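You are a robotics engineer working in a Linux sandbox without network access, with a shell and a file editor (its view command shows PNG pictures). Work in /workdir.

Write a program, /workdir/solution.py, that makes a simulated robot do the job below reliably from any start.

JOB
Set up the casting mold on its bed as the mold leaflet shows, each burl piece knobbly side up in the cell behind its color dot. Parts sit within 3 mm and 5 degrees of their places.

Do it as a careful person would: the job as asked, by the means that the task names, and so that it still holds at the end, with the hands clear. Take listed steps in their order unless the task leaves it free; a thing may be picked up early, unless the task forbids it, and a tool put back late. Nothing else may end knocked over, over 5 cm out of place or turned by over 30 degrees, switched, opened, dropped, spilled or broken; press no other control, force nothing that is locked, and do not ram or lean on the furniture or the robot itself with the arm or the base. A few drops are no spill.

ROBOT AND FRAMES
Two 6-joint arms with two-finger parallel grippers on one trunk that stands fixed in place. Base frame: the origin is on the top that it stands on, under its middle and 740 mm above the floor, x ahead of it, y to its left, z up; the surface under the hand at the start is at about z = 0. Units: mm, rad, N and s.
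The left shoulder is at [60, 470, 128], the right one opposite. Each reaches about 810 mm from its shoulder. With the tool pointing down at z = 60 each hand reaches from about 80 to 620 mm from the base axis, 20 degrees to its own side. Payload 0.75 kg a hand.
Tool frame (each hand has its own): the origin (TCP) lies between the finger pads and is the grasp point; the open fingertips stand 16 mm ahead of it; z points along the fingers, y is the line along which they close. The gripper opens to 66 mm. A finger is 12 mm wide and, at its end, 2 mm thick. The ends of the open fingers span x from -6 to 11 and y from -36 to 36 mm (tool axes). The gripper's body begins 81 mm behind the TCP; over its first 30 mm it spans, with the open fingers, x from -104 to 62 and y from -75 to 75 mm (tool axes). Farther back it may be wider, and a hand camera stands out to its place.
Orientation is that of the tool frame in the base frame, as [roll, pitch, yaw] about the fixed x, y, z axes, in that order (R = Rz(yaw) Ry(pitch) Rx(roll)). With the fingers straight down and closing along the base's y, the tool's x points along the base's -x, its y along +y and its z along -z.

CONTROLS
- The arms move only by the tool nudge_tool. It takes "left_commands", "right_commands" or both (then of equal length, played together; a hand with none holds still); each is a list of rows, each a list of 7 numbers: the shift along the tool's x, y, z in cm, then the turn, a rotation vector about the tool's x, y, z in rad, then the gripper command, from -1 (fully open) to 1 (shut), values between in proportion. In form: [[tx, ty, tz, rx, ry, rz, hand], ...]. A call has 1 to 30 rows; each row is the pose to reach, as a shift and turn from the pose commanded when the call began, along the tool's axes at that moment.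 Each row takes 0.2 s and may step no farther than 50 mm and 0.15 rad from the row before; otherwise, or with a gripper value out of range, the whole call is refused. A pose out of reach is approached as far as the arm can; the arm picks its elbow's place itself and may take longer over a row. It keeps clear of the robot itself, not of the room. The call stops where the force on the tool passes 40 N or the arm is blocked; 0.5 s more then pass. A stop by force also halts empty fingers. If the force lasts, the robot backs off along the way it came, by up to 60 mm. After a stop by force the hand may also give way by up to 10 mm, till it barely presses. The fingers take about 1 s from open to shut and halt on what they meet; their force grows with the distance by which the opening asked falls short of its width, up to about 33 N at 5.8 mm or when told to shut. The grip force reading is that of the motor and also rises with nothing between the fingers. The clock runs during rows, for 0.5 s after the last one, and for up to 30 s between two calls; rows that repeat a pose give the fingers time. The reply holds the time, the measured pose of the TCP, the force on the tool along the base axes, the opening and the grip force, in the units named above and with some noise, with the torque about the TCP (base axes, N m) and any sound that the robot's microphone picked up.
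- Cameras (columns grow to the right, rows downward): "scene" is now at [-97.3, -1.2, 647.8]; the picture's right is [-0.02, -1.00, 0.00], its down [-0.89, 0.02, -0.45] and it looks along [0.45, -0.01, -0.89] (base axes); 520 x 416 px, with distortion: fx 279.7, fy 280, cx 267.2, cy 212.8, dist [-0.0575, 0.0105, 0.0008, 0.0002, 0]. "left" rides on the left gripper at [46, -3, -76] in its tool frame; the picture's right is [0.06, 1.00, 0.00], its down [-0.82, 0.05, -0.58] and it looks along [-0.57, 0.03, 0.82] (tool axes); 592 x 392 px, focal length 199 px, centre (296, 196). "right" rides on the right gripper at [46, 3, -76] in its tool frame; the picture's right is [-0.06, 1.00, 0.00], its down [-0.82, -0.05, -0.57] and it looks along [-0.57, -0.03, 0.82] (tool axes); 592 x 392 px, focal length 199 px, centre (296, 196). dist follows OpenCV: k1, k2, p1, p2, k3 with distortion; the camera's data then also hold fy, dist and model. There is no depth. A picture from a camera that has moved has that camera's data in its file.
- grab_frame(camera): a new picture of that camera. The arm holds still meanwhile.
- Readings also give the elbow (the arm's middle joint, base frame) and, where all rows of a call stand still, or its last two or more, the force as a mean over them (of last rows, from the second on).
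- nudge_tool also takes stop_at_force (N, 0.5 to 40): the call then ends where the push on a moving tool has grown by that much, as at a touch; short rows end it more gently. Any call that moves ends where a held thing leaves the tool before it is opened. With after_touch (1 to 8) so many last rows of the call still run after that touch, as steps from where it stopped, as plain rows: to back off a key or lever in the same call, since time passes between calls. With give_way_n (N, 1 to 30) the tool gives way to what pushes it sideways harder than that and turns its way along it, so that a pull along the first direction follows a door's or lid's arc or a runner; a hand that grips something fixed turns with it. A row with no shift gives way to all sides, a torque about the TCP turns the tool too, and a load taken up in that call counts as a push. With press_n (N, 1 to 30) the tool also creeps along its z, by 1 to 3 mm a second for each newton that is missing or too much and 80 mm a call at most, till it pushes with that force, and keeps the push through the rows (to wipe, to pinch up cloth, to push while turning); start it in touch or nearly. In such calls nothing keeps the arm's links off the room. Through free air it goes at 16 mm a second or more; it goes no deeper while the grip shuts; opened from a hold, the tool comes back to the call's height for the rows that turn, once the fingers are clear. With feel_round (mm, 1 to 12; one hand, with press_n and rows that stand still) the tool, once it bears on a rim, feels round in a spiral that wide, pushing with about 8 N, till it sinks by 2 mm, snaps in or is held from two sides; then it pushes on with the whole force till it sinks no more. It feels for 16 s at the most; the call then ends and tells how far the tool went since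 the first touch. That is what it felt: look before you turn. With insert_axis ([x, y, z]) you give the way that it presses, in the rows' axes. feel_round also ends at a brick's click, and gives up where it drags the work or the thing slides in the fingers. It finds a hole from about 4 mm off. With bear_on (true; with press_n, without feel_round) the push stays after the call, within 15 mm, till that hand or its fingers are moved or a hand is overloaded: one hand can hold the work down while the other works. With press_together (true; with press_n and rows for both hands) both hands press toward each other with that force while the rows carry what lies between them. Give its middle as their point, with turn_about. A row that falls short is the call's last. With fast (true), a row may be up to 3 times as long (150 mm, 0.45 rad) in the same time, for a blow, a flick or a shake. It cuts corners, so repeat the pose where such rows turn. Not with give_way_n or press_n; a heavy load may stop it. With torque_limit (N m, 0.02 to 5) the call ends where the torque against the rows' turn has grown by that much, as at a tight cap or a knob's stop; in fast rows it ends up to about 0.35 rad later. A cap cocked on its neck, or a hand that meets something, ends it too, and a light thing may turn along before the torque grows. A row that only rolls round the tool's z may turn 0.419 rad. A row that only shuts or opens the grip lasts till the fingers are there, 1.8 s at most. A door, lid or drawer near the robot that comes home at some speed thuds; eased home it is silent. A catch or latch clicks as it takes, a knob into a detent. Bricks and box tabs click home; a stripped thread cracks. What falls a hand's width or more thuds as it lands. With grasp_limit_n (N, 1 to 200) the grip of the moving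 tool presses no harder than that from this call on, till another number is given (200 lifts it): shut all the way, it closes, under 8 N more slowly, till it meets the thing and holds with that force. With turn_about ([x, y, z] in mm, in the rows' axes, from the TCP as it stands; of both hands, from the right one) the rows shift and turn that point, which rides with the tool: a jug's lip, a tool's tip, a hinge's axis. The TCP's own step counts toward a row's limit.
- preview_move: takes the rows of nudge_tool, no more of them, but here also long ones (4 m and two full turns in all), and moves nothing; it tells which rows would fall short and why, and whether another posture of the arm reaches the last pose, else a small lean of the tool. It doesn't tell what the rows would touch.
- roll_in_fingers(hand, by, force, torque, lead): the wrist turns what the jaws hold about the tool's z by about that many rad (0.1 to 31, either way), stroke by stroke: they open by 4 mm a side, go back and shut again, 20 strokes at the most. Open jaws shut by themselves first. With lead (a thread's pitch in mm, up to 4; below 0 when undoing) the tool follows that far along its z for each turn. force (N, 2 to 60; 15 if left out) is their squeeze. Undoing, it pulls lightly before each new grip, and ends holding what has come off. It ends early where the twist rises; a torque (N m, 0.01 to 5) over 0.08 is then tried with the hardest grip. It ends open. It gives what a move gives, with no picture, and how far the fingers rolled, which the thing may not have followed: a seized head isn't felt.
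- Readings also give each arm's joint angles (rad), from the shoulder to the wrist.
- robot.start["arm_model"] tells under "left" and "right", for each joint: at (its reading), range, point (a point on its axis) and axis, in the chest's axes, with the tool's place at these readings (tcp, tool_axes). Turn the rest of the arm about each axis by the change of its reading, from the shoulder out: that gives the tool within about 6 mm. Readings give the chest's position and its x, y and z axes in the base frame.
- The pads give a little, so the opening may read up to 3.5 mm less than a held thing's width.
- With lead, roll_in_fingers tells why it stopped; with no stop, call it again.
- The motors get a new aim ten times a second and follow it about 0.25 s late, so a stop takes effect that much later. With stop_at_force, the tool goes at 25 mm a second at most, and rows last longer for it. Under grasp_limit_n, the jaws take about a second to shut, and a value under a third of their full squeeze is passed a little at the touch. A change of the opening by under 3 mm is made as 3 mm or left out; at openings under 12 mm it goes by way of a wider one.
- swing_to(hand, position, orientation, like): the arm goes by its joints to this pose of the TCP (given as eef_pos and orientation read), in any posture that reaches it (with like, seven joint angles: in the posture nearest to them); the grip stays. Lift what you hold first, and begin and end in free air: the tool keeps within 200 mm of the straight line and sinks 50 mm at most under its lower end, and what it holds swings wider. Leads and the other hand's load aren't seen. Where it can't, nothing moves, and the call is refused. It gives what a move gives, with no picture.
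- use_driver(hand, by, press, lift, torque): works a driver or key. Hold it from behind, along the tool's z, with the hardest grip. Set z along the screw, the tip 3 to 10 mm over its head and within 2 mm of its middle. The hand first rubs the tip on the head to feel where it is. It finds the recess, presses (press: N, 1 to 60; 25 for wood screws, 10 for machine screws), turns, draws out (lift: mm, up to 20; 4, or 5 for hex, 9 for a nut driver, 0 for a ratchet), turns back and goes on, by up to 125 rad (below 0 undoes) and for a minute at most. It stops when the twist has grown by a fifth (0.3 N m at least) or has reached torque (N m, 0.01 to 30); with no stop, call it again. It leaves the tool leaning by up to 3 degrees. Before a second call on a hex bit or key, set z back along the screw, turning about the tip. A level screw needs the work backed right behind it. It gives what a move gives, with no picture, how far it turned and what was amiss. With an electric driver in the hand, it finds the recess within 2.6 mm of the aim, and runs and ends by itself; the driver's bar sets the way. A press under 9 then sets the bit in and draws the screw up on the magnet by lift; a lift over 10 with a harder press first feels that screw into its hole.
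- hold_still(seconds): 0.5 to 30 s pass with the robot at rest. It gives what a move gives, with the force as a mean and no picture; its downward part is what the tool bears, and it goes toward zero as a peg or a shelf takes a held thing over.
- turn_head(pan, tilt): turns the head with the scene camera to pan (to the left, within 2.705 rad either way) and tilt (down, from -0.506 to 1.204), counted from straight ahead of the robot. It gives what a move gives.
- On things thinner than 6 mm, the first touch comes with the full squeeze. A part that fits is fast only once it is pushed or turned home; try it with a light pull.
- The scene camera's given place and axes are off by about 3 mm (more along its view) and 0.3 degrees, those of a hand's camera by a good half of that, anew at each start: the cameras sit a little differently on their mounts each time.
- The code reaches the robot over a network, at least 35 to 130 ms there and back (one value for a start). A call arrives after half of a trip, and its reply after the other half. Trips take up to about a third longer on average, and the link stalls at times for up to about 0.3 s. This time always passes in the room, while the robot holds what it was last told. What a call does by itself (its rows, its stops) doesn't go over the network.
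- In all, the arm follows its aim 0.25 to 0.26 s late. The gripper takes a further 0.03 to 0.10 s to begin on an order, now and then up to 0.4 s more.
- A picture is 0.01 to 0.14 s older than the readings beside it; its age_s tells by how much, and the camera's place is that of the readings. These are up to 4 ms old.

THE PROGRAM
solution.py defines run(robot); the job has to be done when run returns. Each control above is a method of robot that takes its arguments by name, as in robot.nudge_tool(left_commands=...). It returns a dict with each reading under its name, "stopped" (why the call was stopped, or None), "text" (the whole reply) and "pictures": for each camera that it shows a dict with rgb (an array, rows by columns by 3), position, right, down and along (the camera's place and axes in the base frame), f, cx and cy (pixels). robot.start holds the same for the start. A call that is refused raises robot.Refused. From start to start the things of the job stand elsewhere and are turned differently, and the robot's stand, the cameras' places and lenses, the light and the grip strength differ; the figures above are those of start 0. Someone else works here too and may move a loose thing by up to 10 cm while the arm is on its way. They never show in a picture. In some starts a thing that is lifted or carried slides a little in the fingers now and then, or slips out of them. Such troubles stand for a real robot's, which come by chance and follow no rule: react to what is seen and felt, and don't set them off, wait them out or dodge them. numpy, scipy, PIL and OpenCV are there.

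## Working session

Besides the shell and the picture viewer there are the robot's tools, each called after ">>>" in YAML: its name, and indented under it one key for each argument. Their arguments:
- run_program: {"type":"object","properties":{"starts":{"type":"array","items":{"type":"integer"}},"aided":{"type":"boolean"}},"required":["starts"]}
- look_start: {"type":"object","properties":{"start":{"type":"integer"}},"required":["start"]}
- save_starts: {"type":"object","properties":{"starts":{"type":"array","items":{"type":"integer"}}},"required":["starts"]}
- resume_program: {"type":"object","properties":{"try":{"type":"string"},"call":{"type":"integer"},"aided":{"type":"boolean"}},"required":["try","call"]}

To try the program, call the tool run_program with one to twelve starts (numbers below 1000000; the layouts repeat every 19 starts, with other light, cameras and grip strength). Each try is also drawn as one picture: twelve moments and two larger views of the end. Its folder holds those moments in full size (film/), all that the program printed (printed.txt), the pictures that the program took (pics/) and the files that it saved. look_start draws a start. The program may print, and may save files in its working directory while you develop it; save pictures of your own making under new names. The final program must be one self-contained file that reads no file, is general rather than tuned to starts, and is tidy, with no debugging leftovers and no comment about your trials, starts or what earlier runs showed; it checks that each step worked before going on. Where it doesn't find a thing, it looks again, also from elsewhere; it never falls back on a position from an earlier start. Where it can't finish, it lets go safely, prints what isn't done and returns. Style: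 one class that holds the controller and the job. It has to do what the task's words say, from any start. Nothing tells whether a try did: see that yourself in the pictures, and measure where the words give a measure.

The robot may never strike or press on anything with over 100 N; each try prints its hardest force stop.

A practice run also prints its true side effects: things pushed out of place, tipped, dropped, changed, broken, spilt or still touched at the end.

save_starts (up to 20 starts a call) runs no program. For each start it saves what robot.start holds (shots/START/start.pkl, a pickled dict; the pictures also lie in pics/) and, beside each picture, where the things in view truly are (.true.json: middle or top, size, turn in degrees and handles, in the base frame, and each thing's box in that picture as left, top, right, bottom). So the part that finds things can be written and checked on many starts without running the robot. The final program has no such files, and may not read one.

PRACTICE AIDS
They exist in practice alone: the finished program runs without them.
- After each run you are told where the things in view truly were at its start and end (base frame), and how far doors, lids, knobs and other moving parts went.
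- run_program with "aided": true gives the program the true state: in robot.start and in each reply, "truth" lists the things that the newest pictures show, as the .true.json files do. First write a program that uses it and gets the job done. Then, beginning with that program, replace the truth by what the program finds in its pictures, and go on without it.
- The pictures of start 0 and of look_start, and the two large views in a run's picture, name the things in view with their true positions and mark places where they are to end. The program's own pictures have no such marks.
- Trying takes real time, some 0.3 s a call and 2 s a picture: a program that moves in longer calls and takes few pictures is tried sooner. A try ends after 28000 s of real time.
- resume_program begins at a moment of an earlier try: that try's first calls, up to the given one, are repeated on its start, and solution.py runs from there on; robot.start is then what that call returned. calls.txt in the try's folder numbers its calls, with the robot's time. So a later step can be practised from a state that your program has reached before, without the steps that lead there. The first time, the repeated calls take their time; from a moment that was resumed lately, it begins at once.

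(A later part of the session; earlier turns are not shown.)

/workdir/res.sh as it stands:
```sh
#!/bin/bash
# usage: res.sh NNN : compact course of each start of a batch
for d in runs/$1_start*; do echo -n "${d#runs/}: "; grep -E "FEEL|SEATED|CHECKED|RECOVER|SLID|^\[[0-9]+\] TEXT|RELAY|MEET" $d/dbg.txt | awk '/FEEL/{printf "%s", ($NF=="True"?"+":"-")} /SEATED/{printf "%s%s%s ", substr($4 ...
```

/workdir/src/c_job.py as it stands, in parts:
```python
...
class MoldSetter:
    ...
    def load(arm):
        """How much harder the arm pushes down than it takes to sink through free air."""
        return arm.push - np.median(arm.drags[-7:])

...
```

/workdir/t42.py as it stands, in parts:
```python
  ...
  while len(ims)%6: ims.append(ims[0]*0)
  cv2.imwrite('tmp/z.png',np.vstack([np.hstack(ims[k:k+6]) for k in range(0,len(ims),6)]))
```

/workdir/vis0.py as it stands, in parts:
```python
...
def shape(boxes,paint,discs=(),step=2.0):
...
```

```bash
cd /workdir; ./res.sh 025 | cut -c1-300; grep -vE "creep|cal |descend|CHECKED|SPLAY" runs/025_start32/dbg.txt | awk '/TEST DROP/{c++} c>=3' | cut -c1-190 | awk '/RECOVER the fingers missed/{k++} k<3' | tail -32
```

```text
025_start16: R[60] +nw meet down +fw R[273] ~~+d4 R[374] +d3 meet down +d1 R[607] +d2 down R[755] bb ob pb R[1003] meet down +ry ~+ly 
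025_start32: R[59] +nw meet down +fw R[286] +d4 R[394] +d3 R[496] meet down +d2 R[650] R[680] R[706] R[730] R[755] R[780] R[806] R[833] R[860] R[890] TR[914] R[936] 
025_start5: R[58] +fw meet down +nw R[266] R[290] +d4 R[403] +d3 R[484] R[495] R[506] R[517] R[528] R[539] R[550] R[561] R[572] R[583] R[594] R[605] 
025_start9: R[59] +nw --------R[244] down -------+fw R[434] +d4 R[545] ~+d3 ~+d2 meet down +d1 down R[909] meet down down TR[1020] meet down ~bb ob pb R[1296] +ly +ry ?
[511 859s]   ident divider True 6 ['138/154', '106/119', '94/154'] [-0.87  7.03 17.72 -1.76  2.18 -1.13] z 21.7 up [ 22.02 -52.89   0.76]
[511 859s] plan divider [  93. -175.] right FALLEN cost 4 lean 0 w 39.0 0.0s
[513 860s]   ident divider True 1 ['87/106'] [ 0.12  0.61 -0.3  -0.03  0.06  0.16] z 21.4 up [ 22.18 -52.83   0.75]
[522 873s]   grip right 38.9 of 39.0 [-0.2 -0.3 -0.3  0.2 -0.1  0.1]
[524 876s] MEET right [200. -13. 139.] grasp [-30.   0.  32.] 8.0 0.1s
[531 895s]   taker sees 127/156 [-1.57 -0.16 -2.44  0.28  2.55  1.29]
[534 897s]   taker sees 135/156 [-0.24 -0.14  0.64 -1.33  0.21  0.13]
[537 902s]   grip left 6.8 of 8.0 [-0.9 -1.6 -1.8 -0.1  0.  -0.2]
[539 905s] RELAY [143.01   6.14]
[544 920s]   held divider ['182/250', '200/250'] change [-0.6 -1.6  0.8] truth-est [-4.4 -5.7 -0.8] tilt 1 (0)
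[556 938s] plan divider [142.   6.] left divider 2 cost 20 lean 10 w 8.0 0.1s
[561 943s]   ident divider True 1 ['145/152'] [ 0.28  1.31  0.35 -0.18  0.08 -0.23] z 0.4 up [ 0.08  0.18 57.3 ]
[561 943s] plan divider [143.   7.] left divider 2 cost 21 lean 10 w 8.0 0.1s
[563 944s]   ident divider True 1 ['146/152'] [-0.03  0.1   0.29 -0.15  0.07 -0.06] z 0.6 up [ 0.15  0.34 57.3 ]
[575 962s]   grip left 6.8 of 8.0 [ 0.3  0.3 -0.4  0.1  0.   0.2]
[580 970s]   held divider ['213/250', '216/250'] change [ 0.3 -0.4  0.5] truth-est [-4.3 -6.7  0. ] tilt 10 (10)
[587 979s]   held divider ['208/250', '207/250'] change [ 0.1 -0.1  0.1] truth-est [-5.1 -6.8  0.2] tilt 10 (10)
[609 1018s]   TAP 16 calls 0.4 -1.4 42.3 -9.6 0.1 -0.0 => -1.2 0.4 34.5 -9.9 -0.0 -0.1
[613 1026s] FEEL divider 2 (0, 0) True
[634 1054s] SEATED divider 2 True ['79/87', '77/87']  [-0.   -0.89  0.   -0.44  0.   -0.07]
[634 1054s] plan divider [ 140. -256.] right FALLEN cost 9 lean -0 w 39.0 0.0s
[639 1068s]   ident divider True 2 ['161/199', '48/187'] [ 3.69 -0.62  0.24 -0.01  0.    0.55] z 9.2 up [ 18.03 -54.39   0.01]
[639 1068s] plan divider [ 143. -257.] right FALLEN cost 9 lean -0 w 39.0 0.0s
[641 1069s]   ident divider True 3 ['136/161', '135/162', '119/165'] [  13.06  -36.09   -1.96 -163.05  -53.69   -0.86] z 7.3 up [-17.66  53.87   8.31]
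[650 1086s]   grip right 45.4 of 39.0 [ 0.1 -0.8 -0.8 -0.2  0.   0.2]
[650 1086s] RECOVER the fingers missed the divider
[657 1102s] survey [265.09  56.78] [('divider', ([149, -279, 9], 0)), ('burl', ([395, -171, 16], 1)), ('burl', ([234, -301, 16], 1)), ('burl', ([251, -147, 15], 1)), ('yoke', ([494, 345, 20]
[660 1108s] plan divider [ 142. -260.] right FALLEN cost 12 lean -0 w 39.0 0.0s
[666 1124s]   ident divider True 6 ['75/77', '75/77', '64/80'] [  17.99  -36.13   -1.31 -162.46  -53.99    0.13] z 7.7 up [-17.95  53.7    8.78]
[666 1124s] plan divider [ 160. -296.] right FALLEN cost 18 lean -0 w 39.0 0.0s
[670 1133s]   ident divider True 7 ['106/121', '97/118', '92/115'] [-1.73 -1.21  0.25 -0.02 -0.01  0.07] z 7.9 up [-18.02  53.68   8.76]
[680 1152s]   grip right 45.4 of 39.0 [ 0.6  0.6 -0.5  0.  -0.  -0.4]
```

```bash
cd /workdir && cat > side.py <<'E'
"""side.py RUN name... : dbg pictures side by side (centre crops)"""
import sys,cv2,numpy as np
ims=[]
for n in sys.argv[2:]:
    r,n=(n.split(':') if ':' in n else (sys.argv[1],n))
    im=cv2.imread(f'runs/{r}/dbg/{n}.jpg'); h,w=im.shape[:2]
    im=im[:640,w//2-320:w//2+320] if 'scene' not in n else im[100:740,w//2-200:w//2+440]
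    im=cv2.resize(im,(480,480),interpolation=cv2.INTER_AREA); cv2.putText(im,n,(5,20),0,.6,(0,255,255)); ims.append(im)
while len(ims)%3: ims.append(ims[0]*0)
cv2.imwrite('tmp/z.png',np.vstack([np.hstack(ims[k:k+3]) for k in range(0,len(ims),3)]))
E
ls runs/025_start5/dbg | grep -E "^0(4[89]|50)" | tr '\n' ' '; python side.py 025_start32 0639_id 0641_id 0666_id 0670_id 025_start5:$(ls runs/025_start5/dbg | grep -E "^049.*id" | head -1 | cut -d. -f1) 025_start5:$(ls runs/025_start5/dbg | grep -E "^02[78].*id" | tail -1 | cut -d. -f1); python - <<'E'
import pickle
st,log=pickle.load(open('runs/025_start32/log.pkl','rb'))
for n in (639,666,700):
    print(n,[ (t['centre'],t['tilt'],t['yaw']) for t in log[n-1][2]['truth'] if 'divider' in t['name'] and t['centre'][1]<-100])
st,log=pickle.load(open('runs/025_start5/log.pkl','rb'))
for n in (280,495):
    print(n,[ (t['centre'],t['tilt'],t['yaw']) for t in log[n-1][2]['truth'] if 'divider' in t['name'] and t['centre'][1]<-100])
E
grep -vE "creep|cal |descend|CHECKED|SPLAY" runs/025_start5/dbg.txt | awk -F'[][ ]' '$2>=266 && $2<=292' | cut -c1-200
```

```text
0481_right.jpg 0481_seat.jpg 0484_id.jpg 0484_right.jpg 0488_scene.jpg 0491_left.jpg 0491_seat.jpg 0495_id.jpg 0495_right.jpg 0499_scene.jpg 0502_left.jpg 0502_seat.jpg 0506_id.jpg 0506_right.jpg 639 [([143.0, -282.0, 7.0], 99, 108.0), ([111.0, -190.0, 8.0], 0, -72.0)]
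666 [([146.0, -286.0, 7.0], 99, 108.0), ([112.0, -194.0, 8.0], 0, -72.0)]
700 [([146.0, -289.0, 7.0], 99, 109.0), ([111.0, -198.0, 8.0], 0, -71.0)]
280 [([132.0, -195.0, 21.0], 45, -111.0), ([129.0, -214.0, 25.0], 10, -111.0), ([114.0, -253.0, 25.0], 0, -111.0), ([98.0, -294.0, 25.0], 0, -111.0), ([121.0, -232.0, 8.0], 0, -111.0)]
495 [([133.0, -196.0, 25.0], 0, -111.0), ([129.0, -211.0, 25.0], 0, -111.0), ([121.0, -231.0, 8.0], 0, -112.0)]
[266 424s] RECOVER TEST DROP
[270 434s] survey [259.17   5.8 ] [('divider', ([97, -290, 24], 1)), ('divider', ([113, -248, 24], 1)), ('divider', ([129, -214, 19], 1)), ('divider', ([139, -177, 20], 1)), ('burl', ([299, -270, 16],
[273 442s] plan divider [ 139. -177.] right divider 4 cost 11 lean 0 w 8.0 0.2s
[277 453s]   ident divider True 14 ['103/163', '75/114', '53/82'] [-17.05 -27.12  13.64 -84.45  29.72  -2.16] z 13.6 up [20.31 53.58  0.49]
[277 453s] plan divider [ 122. -204.] right FALLEN cost 24 lean 0 w 39.0 0.0s
[281 457s]   ident divider True 7 ['112/162', '99/159', '64/111'] [ 12.06  25.01  16.67 161.95 -61.18   2.46] z 30.3 up [-20.14 -53.26   6.38]
[290 474s]   grip right 16.9 of 39.0 [ 1.3  2.1  3.2  1.1 -0.5 -0.4]
[290 474s] RECOVER the fingers missed the divider
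```

View /workdir/tmp/z.png

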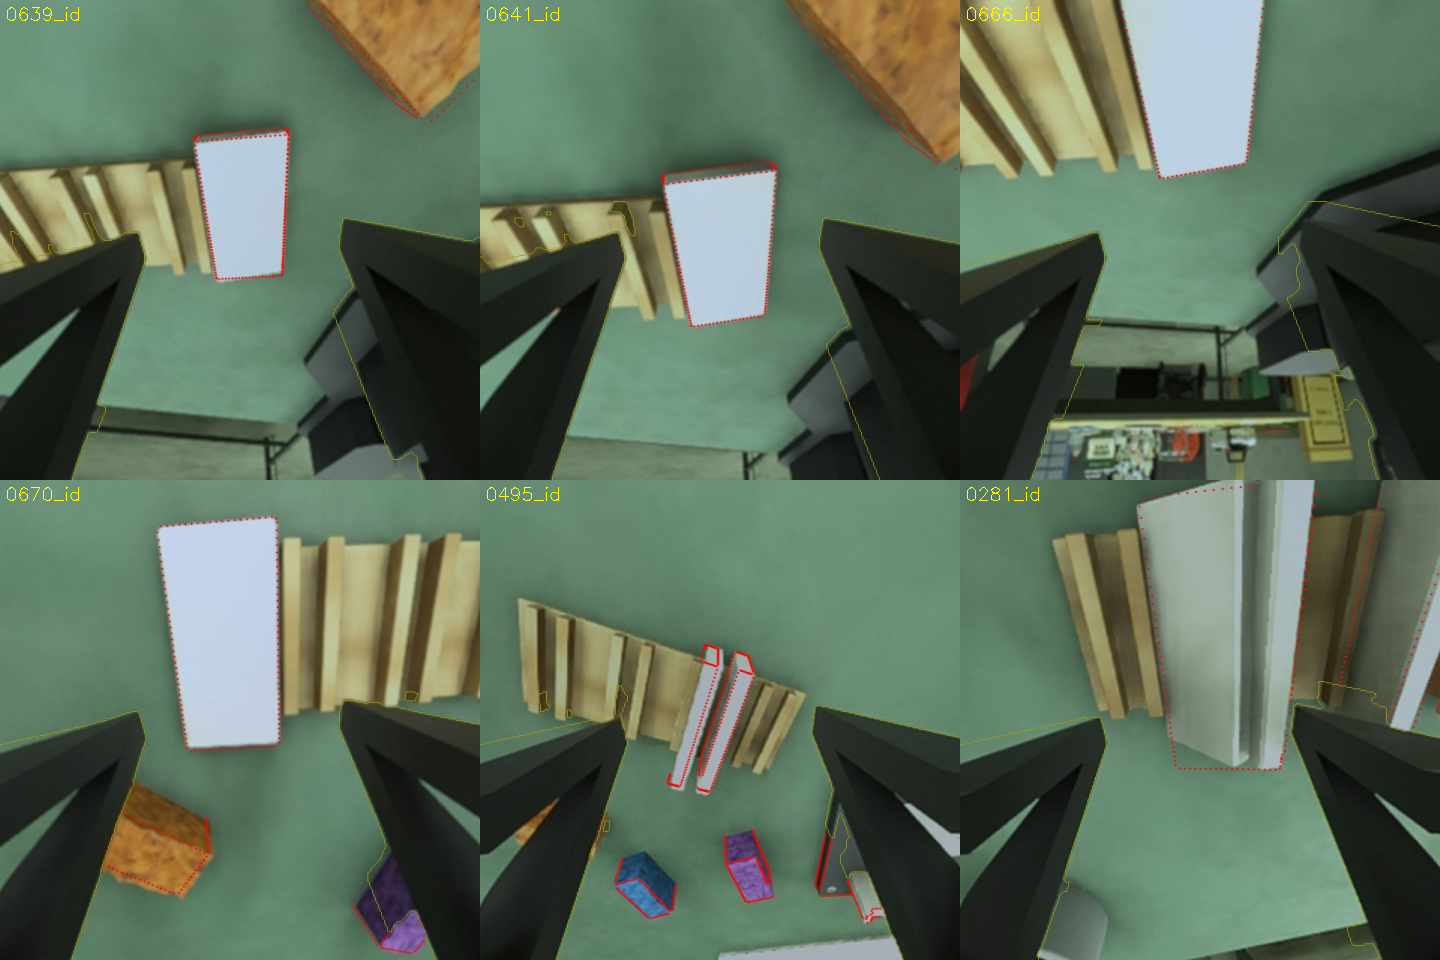

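```bash
cd /workdir && grep -vE "creep|cal |descend|CHECKED|SPLAY" runs/025_start9/dbg.txt | awk -F'[][ ]' '$2>=59 && $2<=432' | cut -c1-170 | grep -vE "held wall" | head -60; grep -E "held wall|SLID wall" runs/025_start9/dbg.txt | cut -c1-170 | sed -n '1,8p;20,24p'
```

```text
[59 95s] RECOVER TEST DROP
[63 102s] survey [313.38  50.76] [('wall', ([125, 87, 23], 1)), ('wall', ([330, 286, 23], 1)), ('divider', ([157, -58, 25], 1)), ('divider', ([175, -99, 25], 1)), ('divid
[63 102s] plan wall [125.  87.] left near wall cost 8 lean 0 w 12.0 0.3s
[66 113s]   ident wall True 8 ['175/193', '167/186', '161/209'] [-0.48  0.36 -0.08 -0.01 -0.   -0.21] z -0.1 up [-0.    0.01 57.3 ]
[66 113s] plan wall [125.  88.] left near wall cost 8 lean 0 w 12.0 0.2s
[68 115s]   ident wall True 4 ['180/200', '174/194', '153/216'] [ 0.01  0.01 -0.06 -0.02  0.01 -0.07] z -0.1 up [ 0.    0.03 57.3 ]
[81 136s]   grip left 11.2 of 12.0 [-0.3  0.8 -0.5  0.1  0.2  0. ]
[118 208s]   TAP 18 calls -1.5 2.0 6.6 9.9 0.3 -0.2 => -1.3 1.2 3.6 9.9 1.0 0.0
[123 217s] FEEL near wall (0, 0) True
[131 227s] SEATED near wall True ['145/158', '154/160']  [ 0.48  0.86  0.06  0.23  0.16 -0.67]
[131 227s] plan wall [330. 286.] left far wall cost 10 lean 10 w 12.0 0.1s
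[134 232s]   ident wall True 8 ['160/178', '151/171', '140/195'] [  3.41   1.21   0.01   0.02   0.08 179.86] z 0.0 up [ 0.01  0.05 57.3 ]
[134 232s] plan wall [333. 287.] left far wall cost 10 lean 10 w 12.0 0.1s
[138 241s]   ident wall True 4 ['188/192', '183/188', '136/175'] [-2.07 -2.3  -0.04  0.   -0.03  0.02] z -0.0 up [-0.01  0.05 57.3 ]
[152 264s]   grip left 11.2 of 12.0 [-0.3  0.2 -1.7  0.   0.1  0.1]
[164 283s] FEEL far wall (0, 0) False
[164 283s] withdraw
[175 297s] FEEL far wall (0.4, 0) False
[175 297s] withdraw
[188 314s] FEEL far wall (0, 0.9) False
[188 314s] withdraw
[199 327s] FEEL far wall (0, -0.9) False
[199 327s] withdraw
[209 339s] FEEL far wall (0.8, 0) False
[209 339s] withdraw
[222 356s] FEEL far wall (-0.3, 0) False
[222 356s] withdraw
[232 367s] FEEL far wall (0.4, 1.5) False
[232 367s] withdraw
[243 381s] FEEL far wall (0.4, -1.5) False
[243 381s] withdraw
[244 383s] RECOVER the far wall does not go in
[244 383s] withdraw
[246 386s] RELAY [113.36 145.19]
[267 422s] survey [313.38  50.76] [('wall', ([114, 145, 23], 1)), ('divider', ([157, -58, 25], 1)), ('divider', ([175, -99, 25], 1)), ('divider', ([193, -139, 25], 1)), (
[271 433s] plan wall [114. 145.] left far wall cost 10 lean 10 w 12.0 0.1s
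[274 440s]   ident wall True 8 ['160/176', '156/172', '137/194'] [  2.45   0.71   0.03   0.17  -0.02 179.54] z 0.0 up [ 0.11 -0.01 57.3 ]
[274 440s] plan wall [116. 145.] left far wall cost 10 lean 10 w 12.0 0.1s
[279 451s]   ident wall True 4 ['195/198', '190/194', '136/176'] [-2.56  0.09 -0.03  0.01 -0.06  0.08] z -0.0 up [ 0.04 -0.03 57.3 ]
[292 471s]   grip left 11.2 of 12.0 [ 1.8  0.  -0.4 -0.3 -0.2  0. ]
[303 489s] FEEL far wall (0, 0) False
[303 489s] withdraw
[316 507s] FEEL far wall (0.4, 0) False
[316 507s] withdraw
[328 522s] FEEL far wall (0, 0.9) False
[328 522s] withdraw
[339 535s] FEEL far wall (0, -0.9) False
[339 535s] withdraw
[349 546s] FEEL far wall (0.8, 0) False
[349 546s] withdraw
[361 561s] FEEL far wall (-0.3, 0) False
[361 561s] withdraw
[373 577s] FEEL far wall (0.4, 1.5) False
[373 577s] withdraw
[399 615s]   TAP 10 calls 1.7 2.4 7.6 9.7 -1.2 -0.0 => 0.1 0.2 0.8 9.6 -1.0 -0.2
[403 624s] FEEL far wall (0.4, -1.5) True
[411 633s] SEATED far wall True ['170/181', '175/183']  [-0.36 -0.37 -0.2   0.06 -0.08 -0.02]
[411 633s] plan divider [ 211. -179.] right divider 4 cost 14 lean 10 w 8.0 0.2s
[415 642s]   ident divider True 2 ['207/219', '81/156'] [-0.68 -1.23  0.21 -0.17 -0.36 -0.33] z 5.2 up [-0.35  0.17 57.3 ]
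[415 642s] plan divider [ 210. -180.] right divider 4 cost 14 lean 10 w 8.0 0.2s
[86 145s]   held wall ['152/167', '153/168'] change [-0.3  0.1 -0.3] truth-est [-4.1 -1.  -0.1] tilt 9 (10)
[93 155s]   held wall ['155/167', '155/167'] change [-0.1  0.1 -0. ] truth-est [-4.2 -0.6  0. ] tilt 10 (10)
[157 273s]   held wall ['155/168', '155/166'] change [-0.3  0.5 -0.2] truth-est [-4.5 -0.8 -0.1] tilt 10 (10)
[164 283s]   held wall ['156/166', '156/166'] change [-0.1  0.1 -0.1] truth-est [-4.4 -1.1 -0.1] tilt 10 (10)
[167 286s]   held wall ['155/168', '155/168'] change [-0.  0. -0.] truth-est [-4.8 -1.4  0.1] tilt 9 (9)
[175 297s]   held wall ['156/166', '156/166'] change [ 0. -0.  0.] truth-est [-5.  -0.7 -0. ] tilt 10 (10)
[178 300s]   held wall ['154/167', '154/167'] change [-0.  0. -0.] truth-est [-4.9 -1.5 -0. ] tilt 10 (10)
[188 314s]   held wall ['155/166', '155/166'] change [ 0. -0.  0.] truth-est [-4.8 -1.4  0.6] tilt 10 (10)
[297 482s]   held wall ['151/165', '152/166'] change [-0.1  0.5 -0.2] truth-est [-4.9 -1.3  0.7] tilt 9 (10)
[303 489s]   held wall ['156/165', '156/165'] change [-0.  0. -0.] truth-est [-5.  -0.8 -0.1] tilt 9 (10)
[306 492s]   held wall ['155/167', '156/168'] change [-0.   0.1 -0. ] truth-est [-5.  -0.9  0.1] tilt 10 (10)
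[316 507s]   held wall ['156/166', '156/166'] change [ 0. -0.  0.] truth-est [-5.1 -1.   0.2] tilt 9 (9)
[320 510s]   held wall ['155/166', '156/167'] change [-0.  0. -0.] truth-est [-4.9 -0.8  0.7] tilt 10 (10)
```

```bash
cd /workdir && awk -F'[][ ]' '$2>=157 && $2<=178' runs/025_start9/dbg.txt | cut -c1-150; python - <<'E'
import pickle
st,log=pickle.load(open('runs/025_start9/log.pkl','rb'))
for n in list(range(138,166)):
    k,kw,r=log[n-1]
    if k=='nudge_tool': print(n,r['left_eef_pos'][2],r['left_wrist_force'][2],end=' | ')
E
```

```text
[157 273s]   cal left False 53/141 [-1.02 -0.52  1.3   0.12  0.1   0.07]
[157 273s]   held wall ['155/168', '155/166'] change [-0.3  0.5 -0.2] truth-est [-4.5 -0.8 -0.1] tilt 10 (10)
[158 275s]    descend (12,) {}
[159 276s]     creep -0.4 -0.5 -2.0 0.0 0.0 -0.1 -> 1.7 2.1 24.8 9.7 -0.6 0.1 load -0.7
[160 278s]     creep 0.0 0.0 -2.0 0.0 0.0 0.0 -> 1.7 2.1 22.4 9.5 -0.6 0.2 load -1.3
[161 280s]     creep 0.2 0.0 -2.0 0.0 0.0 -0.1 -> 1.6 1.9 19.1 9.5 -0.6 -0.1 load -1.5
[162 282s]     creep 0.0 0.0 -1.4 0.0 0.0 0.0 -> 1.3 1.8 18.4 9.4 -0.5 -0.1 load -1.3
[163 283s]     creep 0.0 0.3 -0.7 0.0 0.0 0.0 -> 1.7 2.3 17.1 9.5 -0.6 -0.2 load -0.9
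[164 283s]   cal left False 52/113 [ 0.95  0.6   3.06 -0.14 -0.04 -0.03]
[164 283s]   held wall ['156/166', '156/166'] change [-0.1  0.1 -0.1] truth-est [-4.4 -1.1 -0.1] tilt 10 (10)
[164 283s] FEEL far wall (0, 0) False
[164 283s] withdraw
[167 286s]   cal left False 57/146 [-1.14 -0.14  1.35  0.15  0.12  0.07]
[167 286s]   held wall ['155/168', '155/168'] change [-0.  0. -0.] truth-est [-4.8 -1.4  0.1] tilt 9 (9)
[168 287s]    descend (12,) {}
[169 289s]     creep -0.3 0.4 -2.0 0.0 0.0 -0.2 -> 1.4 1.1 27.5 9.5 -0.3 0.3 load -0.9
[170 290s]     creep -0.5 0.3 -2.0 0.0 0.0 -0.2 -> 2.6 2.0 23.9 9.6 -0.4 0.2 load -0.2
[171 292s]     creep 0.0 -0.5 -2.0 0.0 0.0 -0.1 -> 2.5 1.9 23.0 9.5 -0.4 -0.4 load -0.8
[172 294s]     creep 0.0 -0.5 -2.0 0.0 0.0 0.2 -> 2.2 1.6 20.1 9.7 -0.4 -0.2 load -2.4
[173 296s]     creep 0.0 -0.3 -2.0 0.0 0.0 0.1 -> 2.2 1.9 19.4 9.7 -0.4 -0.1 load -0.3
[174 297s]     creep 0.0 -0.2 -1.7 0.0 0.0 0.0 -> 2.1 1.8 16.9 9.8 -0.5 -0.1 load -1.5
[175 297s]   cal left False 50/114 [ 0.98 -0.37  3.36 -0.13 -0.03 -0.01]
[175 297s]   held wall ['156/166', '156/166'] change [ 0. -0.  0.] truth-est [-5.  -0.7 -0. ] tilt 10 (10)
[175 297s] FEEL far wall (0.4, 0) False
[175 297s] withdraw
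[178 300s]   cal left False 56/145 [-1.07 -0.13  1.08  0.17  0.12  0.06]
[178 300s]   held wall ['154/167', '154/167'] change [-0.  0. -0.] truth-est [-4.9 -1.5 -0. ] tilt 10 (10)
139 82.8 3.2 | 140 80.3 3.4 | 141 77.0 3.3 | 142 73.3 4.0 | 143 68.9 3.4 | 144 64.9 3.4 | 145 61.0 3.7 | 146 56.9 4.0 | 147 52.8 3.2 | 148 49.4 3.6 | 149 45.7 3.8 | 150 41.9 3.6 | 151 40.2 3.1 | 152 38.8 4.5 | 153 52.8 -5.9 | 154 131.3 -5.9 | 155 127.9 -3.3 | 156 83.1 2.0 | 158 71.4 1.1 | 159 70.9 2.9 | 160 68.5 2.3 | 161 65.2 2.1 | 162 64.5 2.3 | 163 63.2 2.7 | 165 88.4 -6.0 | 
```

```bash
cd /workdir && python - <<'E'
import cv2,numpy as np
a=cv2.imread('runs/025_start9/dbg/0164_left.jpg'); b=cv2.imread('runs/025_start9/dbg/0093_left.jpg')
cv2.imwrite('tmp/z.png',np.vstack([a[:620],b[:620]]))
E
for r in 020 022 023 024 025; do for d in runs/${r}_start*; do echo -n "${d#runs/}: "; grep -E "cal .* False" $d/dbg.txt | awk '{printf "%s ", $6}' | cut -c1-150; echo; done; done | grep -v ": $" | grep .
```

```text
020_start0: 0/0 0/0 19/22 11/11 0/0 0/0 30/31 0/0 231/552 0/0 0/0 
020_start12: 0/0 0/0 44/73 17/26 0/0 0/0 0/0 0/0 341/700 0/0 0/0 261/548 0/0 0/0 13/27 0/0 
020_start13: 11/31 8/23 0/0 0/0 184/555 0/0 268/703 252/584 279/705 248/592 274/693 253/594 269/715 255/598 269/726 254/599 283/725 228/587 320/715 233/589 299/736
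020_start14: 0/0 0/0 29/41 20/33 0/0 0/0 0/0 0/0 22/42 13/25 164/337 121/265 
020_start15: 37/43 24/34 27/32 0/0 17/29 0/0 0/0 0/0 
020_start16: 39/340 0/0 62/160 46/83 21/48 2/18 216/480 202/421 35/67 263/541 0/0 0/0 
022_start10: 0/0 8/16 0/0 0/0 47/66 23/50 17/32 38/56 0/0 0/0 
022_start8: 0/0 0/0 44/65 13/33 8/21 0/0 0/0 24/50 30/31 0/0 34/55 15/23 15/19 25/40 30/50 
023_start17: 22/58 23/39 20/29 11/18 0/0 0/0 358/747 214/514 245/502 210/512 185/471 179/460 193/514 0/0 0/0 16/18 33/37 
023_start18: 0/0 50/56 18/33 15/35 2/12 35/70 34/59 6/25 0/0 0/0 27/83 27/75 319/676 300/667 0/0 0/0 
023_start2: 44/84 50/76 22/33 6/14 281/572 262/550 275/571 0/0 0/0 0/0 0/0 0/0 
023_start3: 0/0 0/0 0/0 0/0 0/0 0/0 0/0 7/15 0/0 28/58 
024_start19: 0/0 0/0 0/0 0/0 200/466 191/439 0/0 0/0 31/31 0/0 0/0 0/0 
024_start22: 0/0 0/0 0/0 0/0 0/0 0/0 43/47 0/0 0/0 
024_start25: 0/0 0/0 0/0 0/0 0/0 0/0 37/47 23/28 44/60 0/0 0/0 6/12 38/41 0/0 0/0 9/17 11/23 
024_start28: 0/0 0/0 0/0 0/0 0/0 0/0 
024_start32: 18/26 18/26 0/0 0/0 28/69 11/36 0/0 0/0 0/0 286/604 450/907 0/0 8/10 
024_start33: 26/28 0/0 47/59 33/46 25/35 0/0 0/0 0/0 0/0 36/48 20/24 0/0 0/0 
025_start16: 205/457 0/0 7/18 3/12 46/72 28/51 28/57 3/18 18/29 0/0 0/0 35/38 25/27 0/0 0/0 41/52 
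025_start32: 192/429 15/25 16/25 0/0 0/0 0/0 0/0 0/0 0/0 0/0 0/0 0/0 0/0 0/0 0/0 0/0 0/0 0/0 0/0 0/0 0/0 0/0 0/0 0/0 0/0 0/0 0/0 0/0 0/0 0/0 0/0 0/0 0/0 
025_start5: 0/0 0/0 0/0 0/0 40/88 47/72 31/56 14/31 36/57 17/35 
025_start9: 128/256 0/0 53/141 52/113 57/146 50/114 56/145 53/113 55/144 49/114 59/141 51/116 57/139 49/114 53/141 47/114 55/142 52/115 7/44 0/0 61/155 64/133 59/
```

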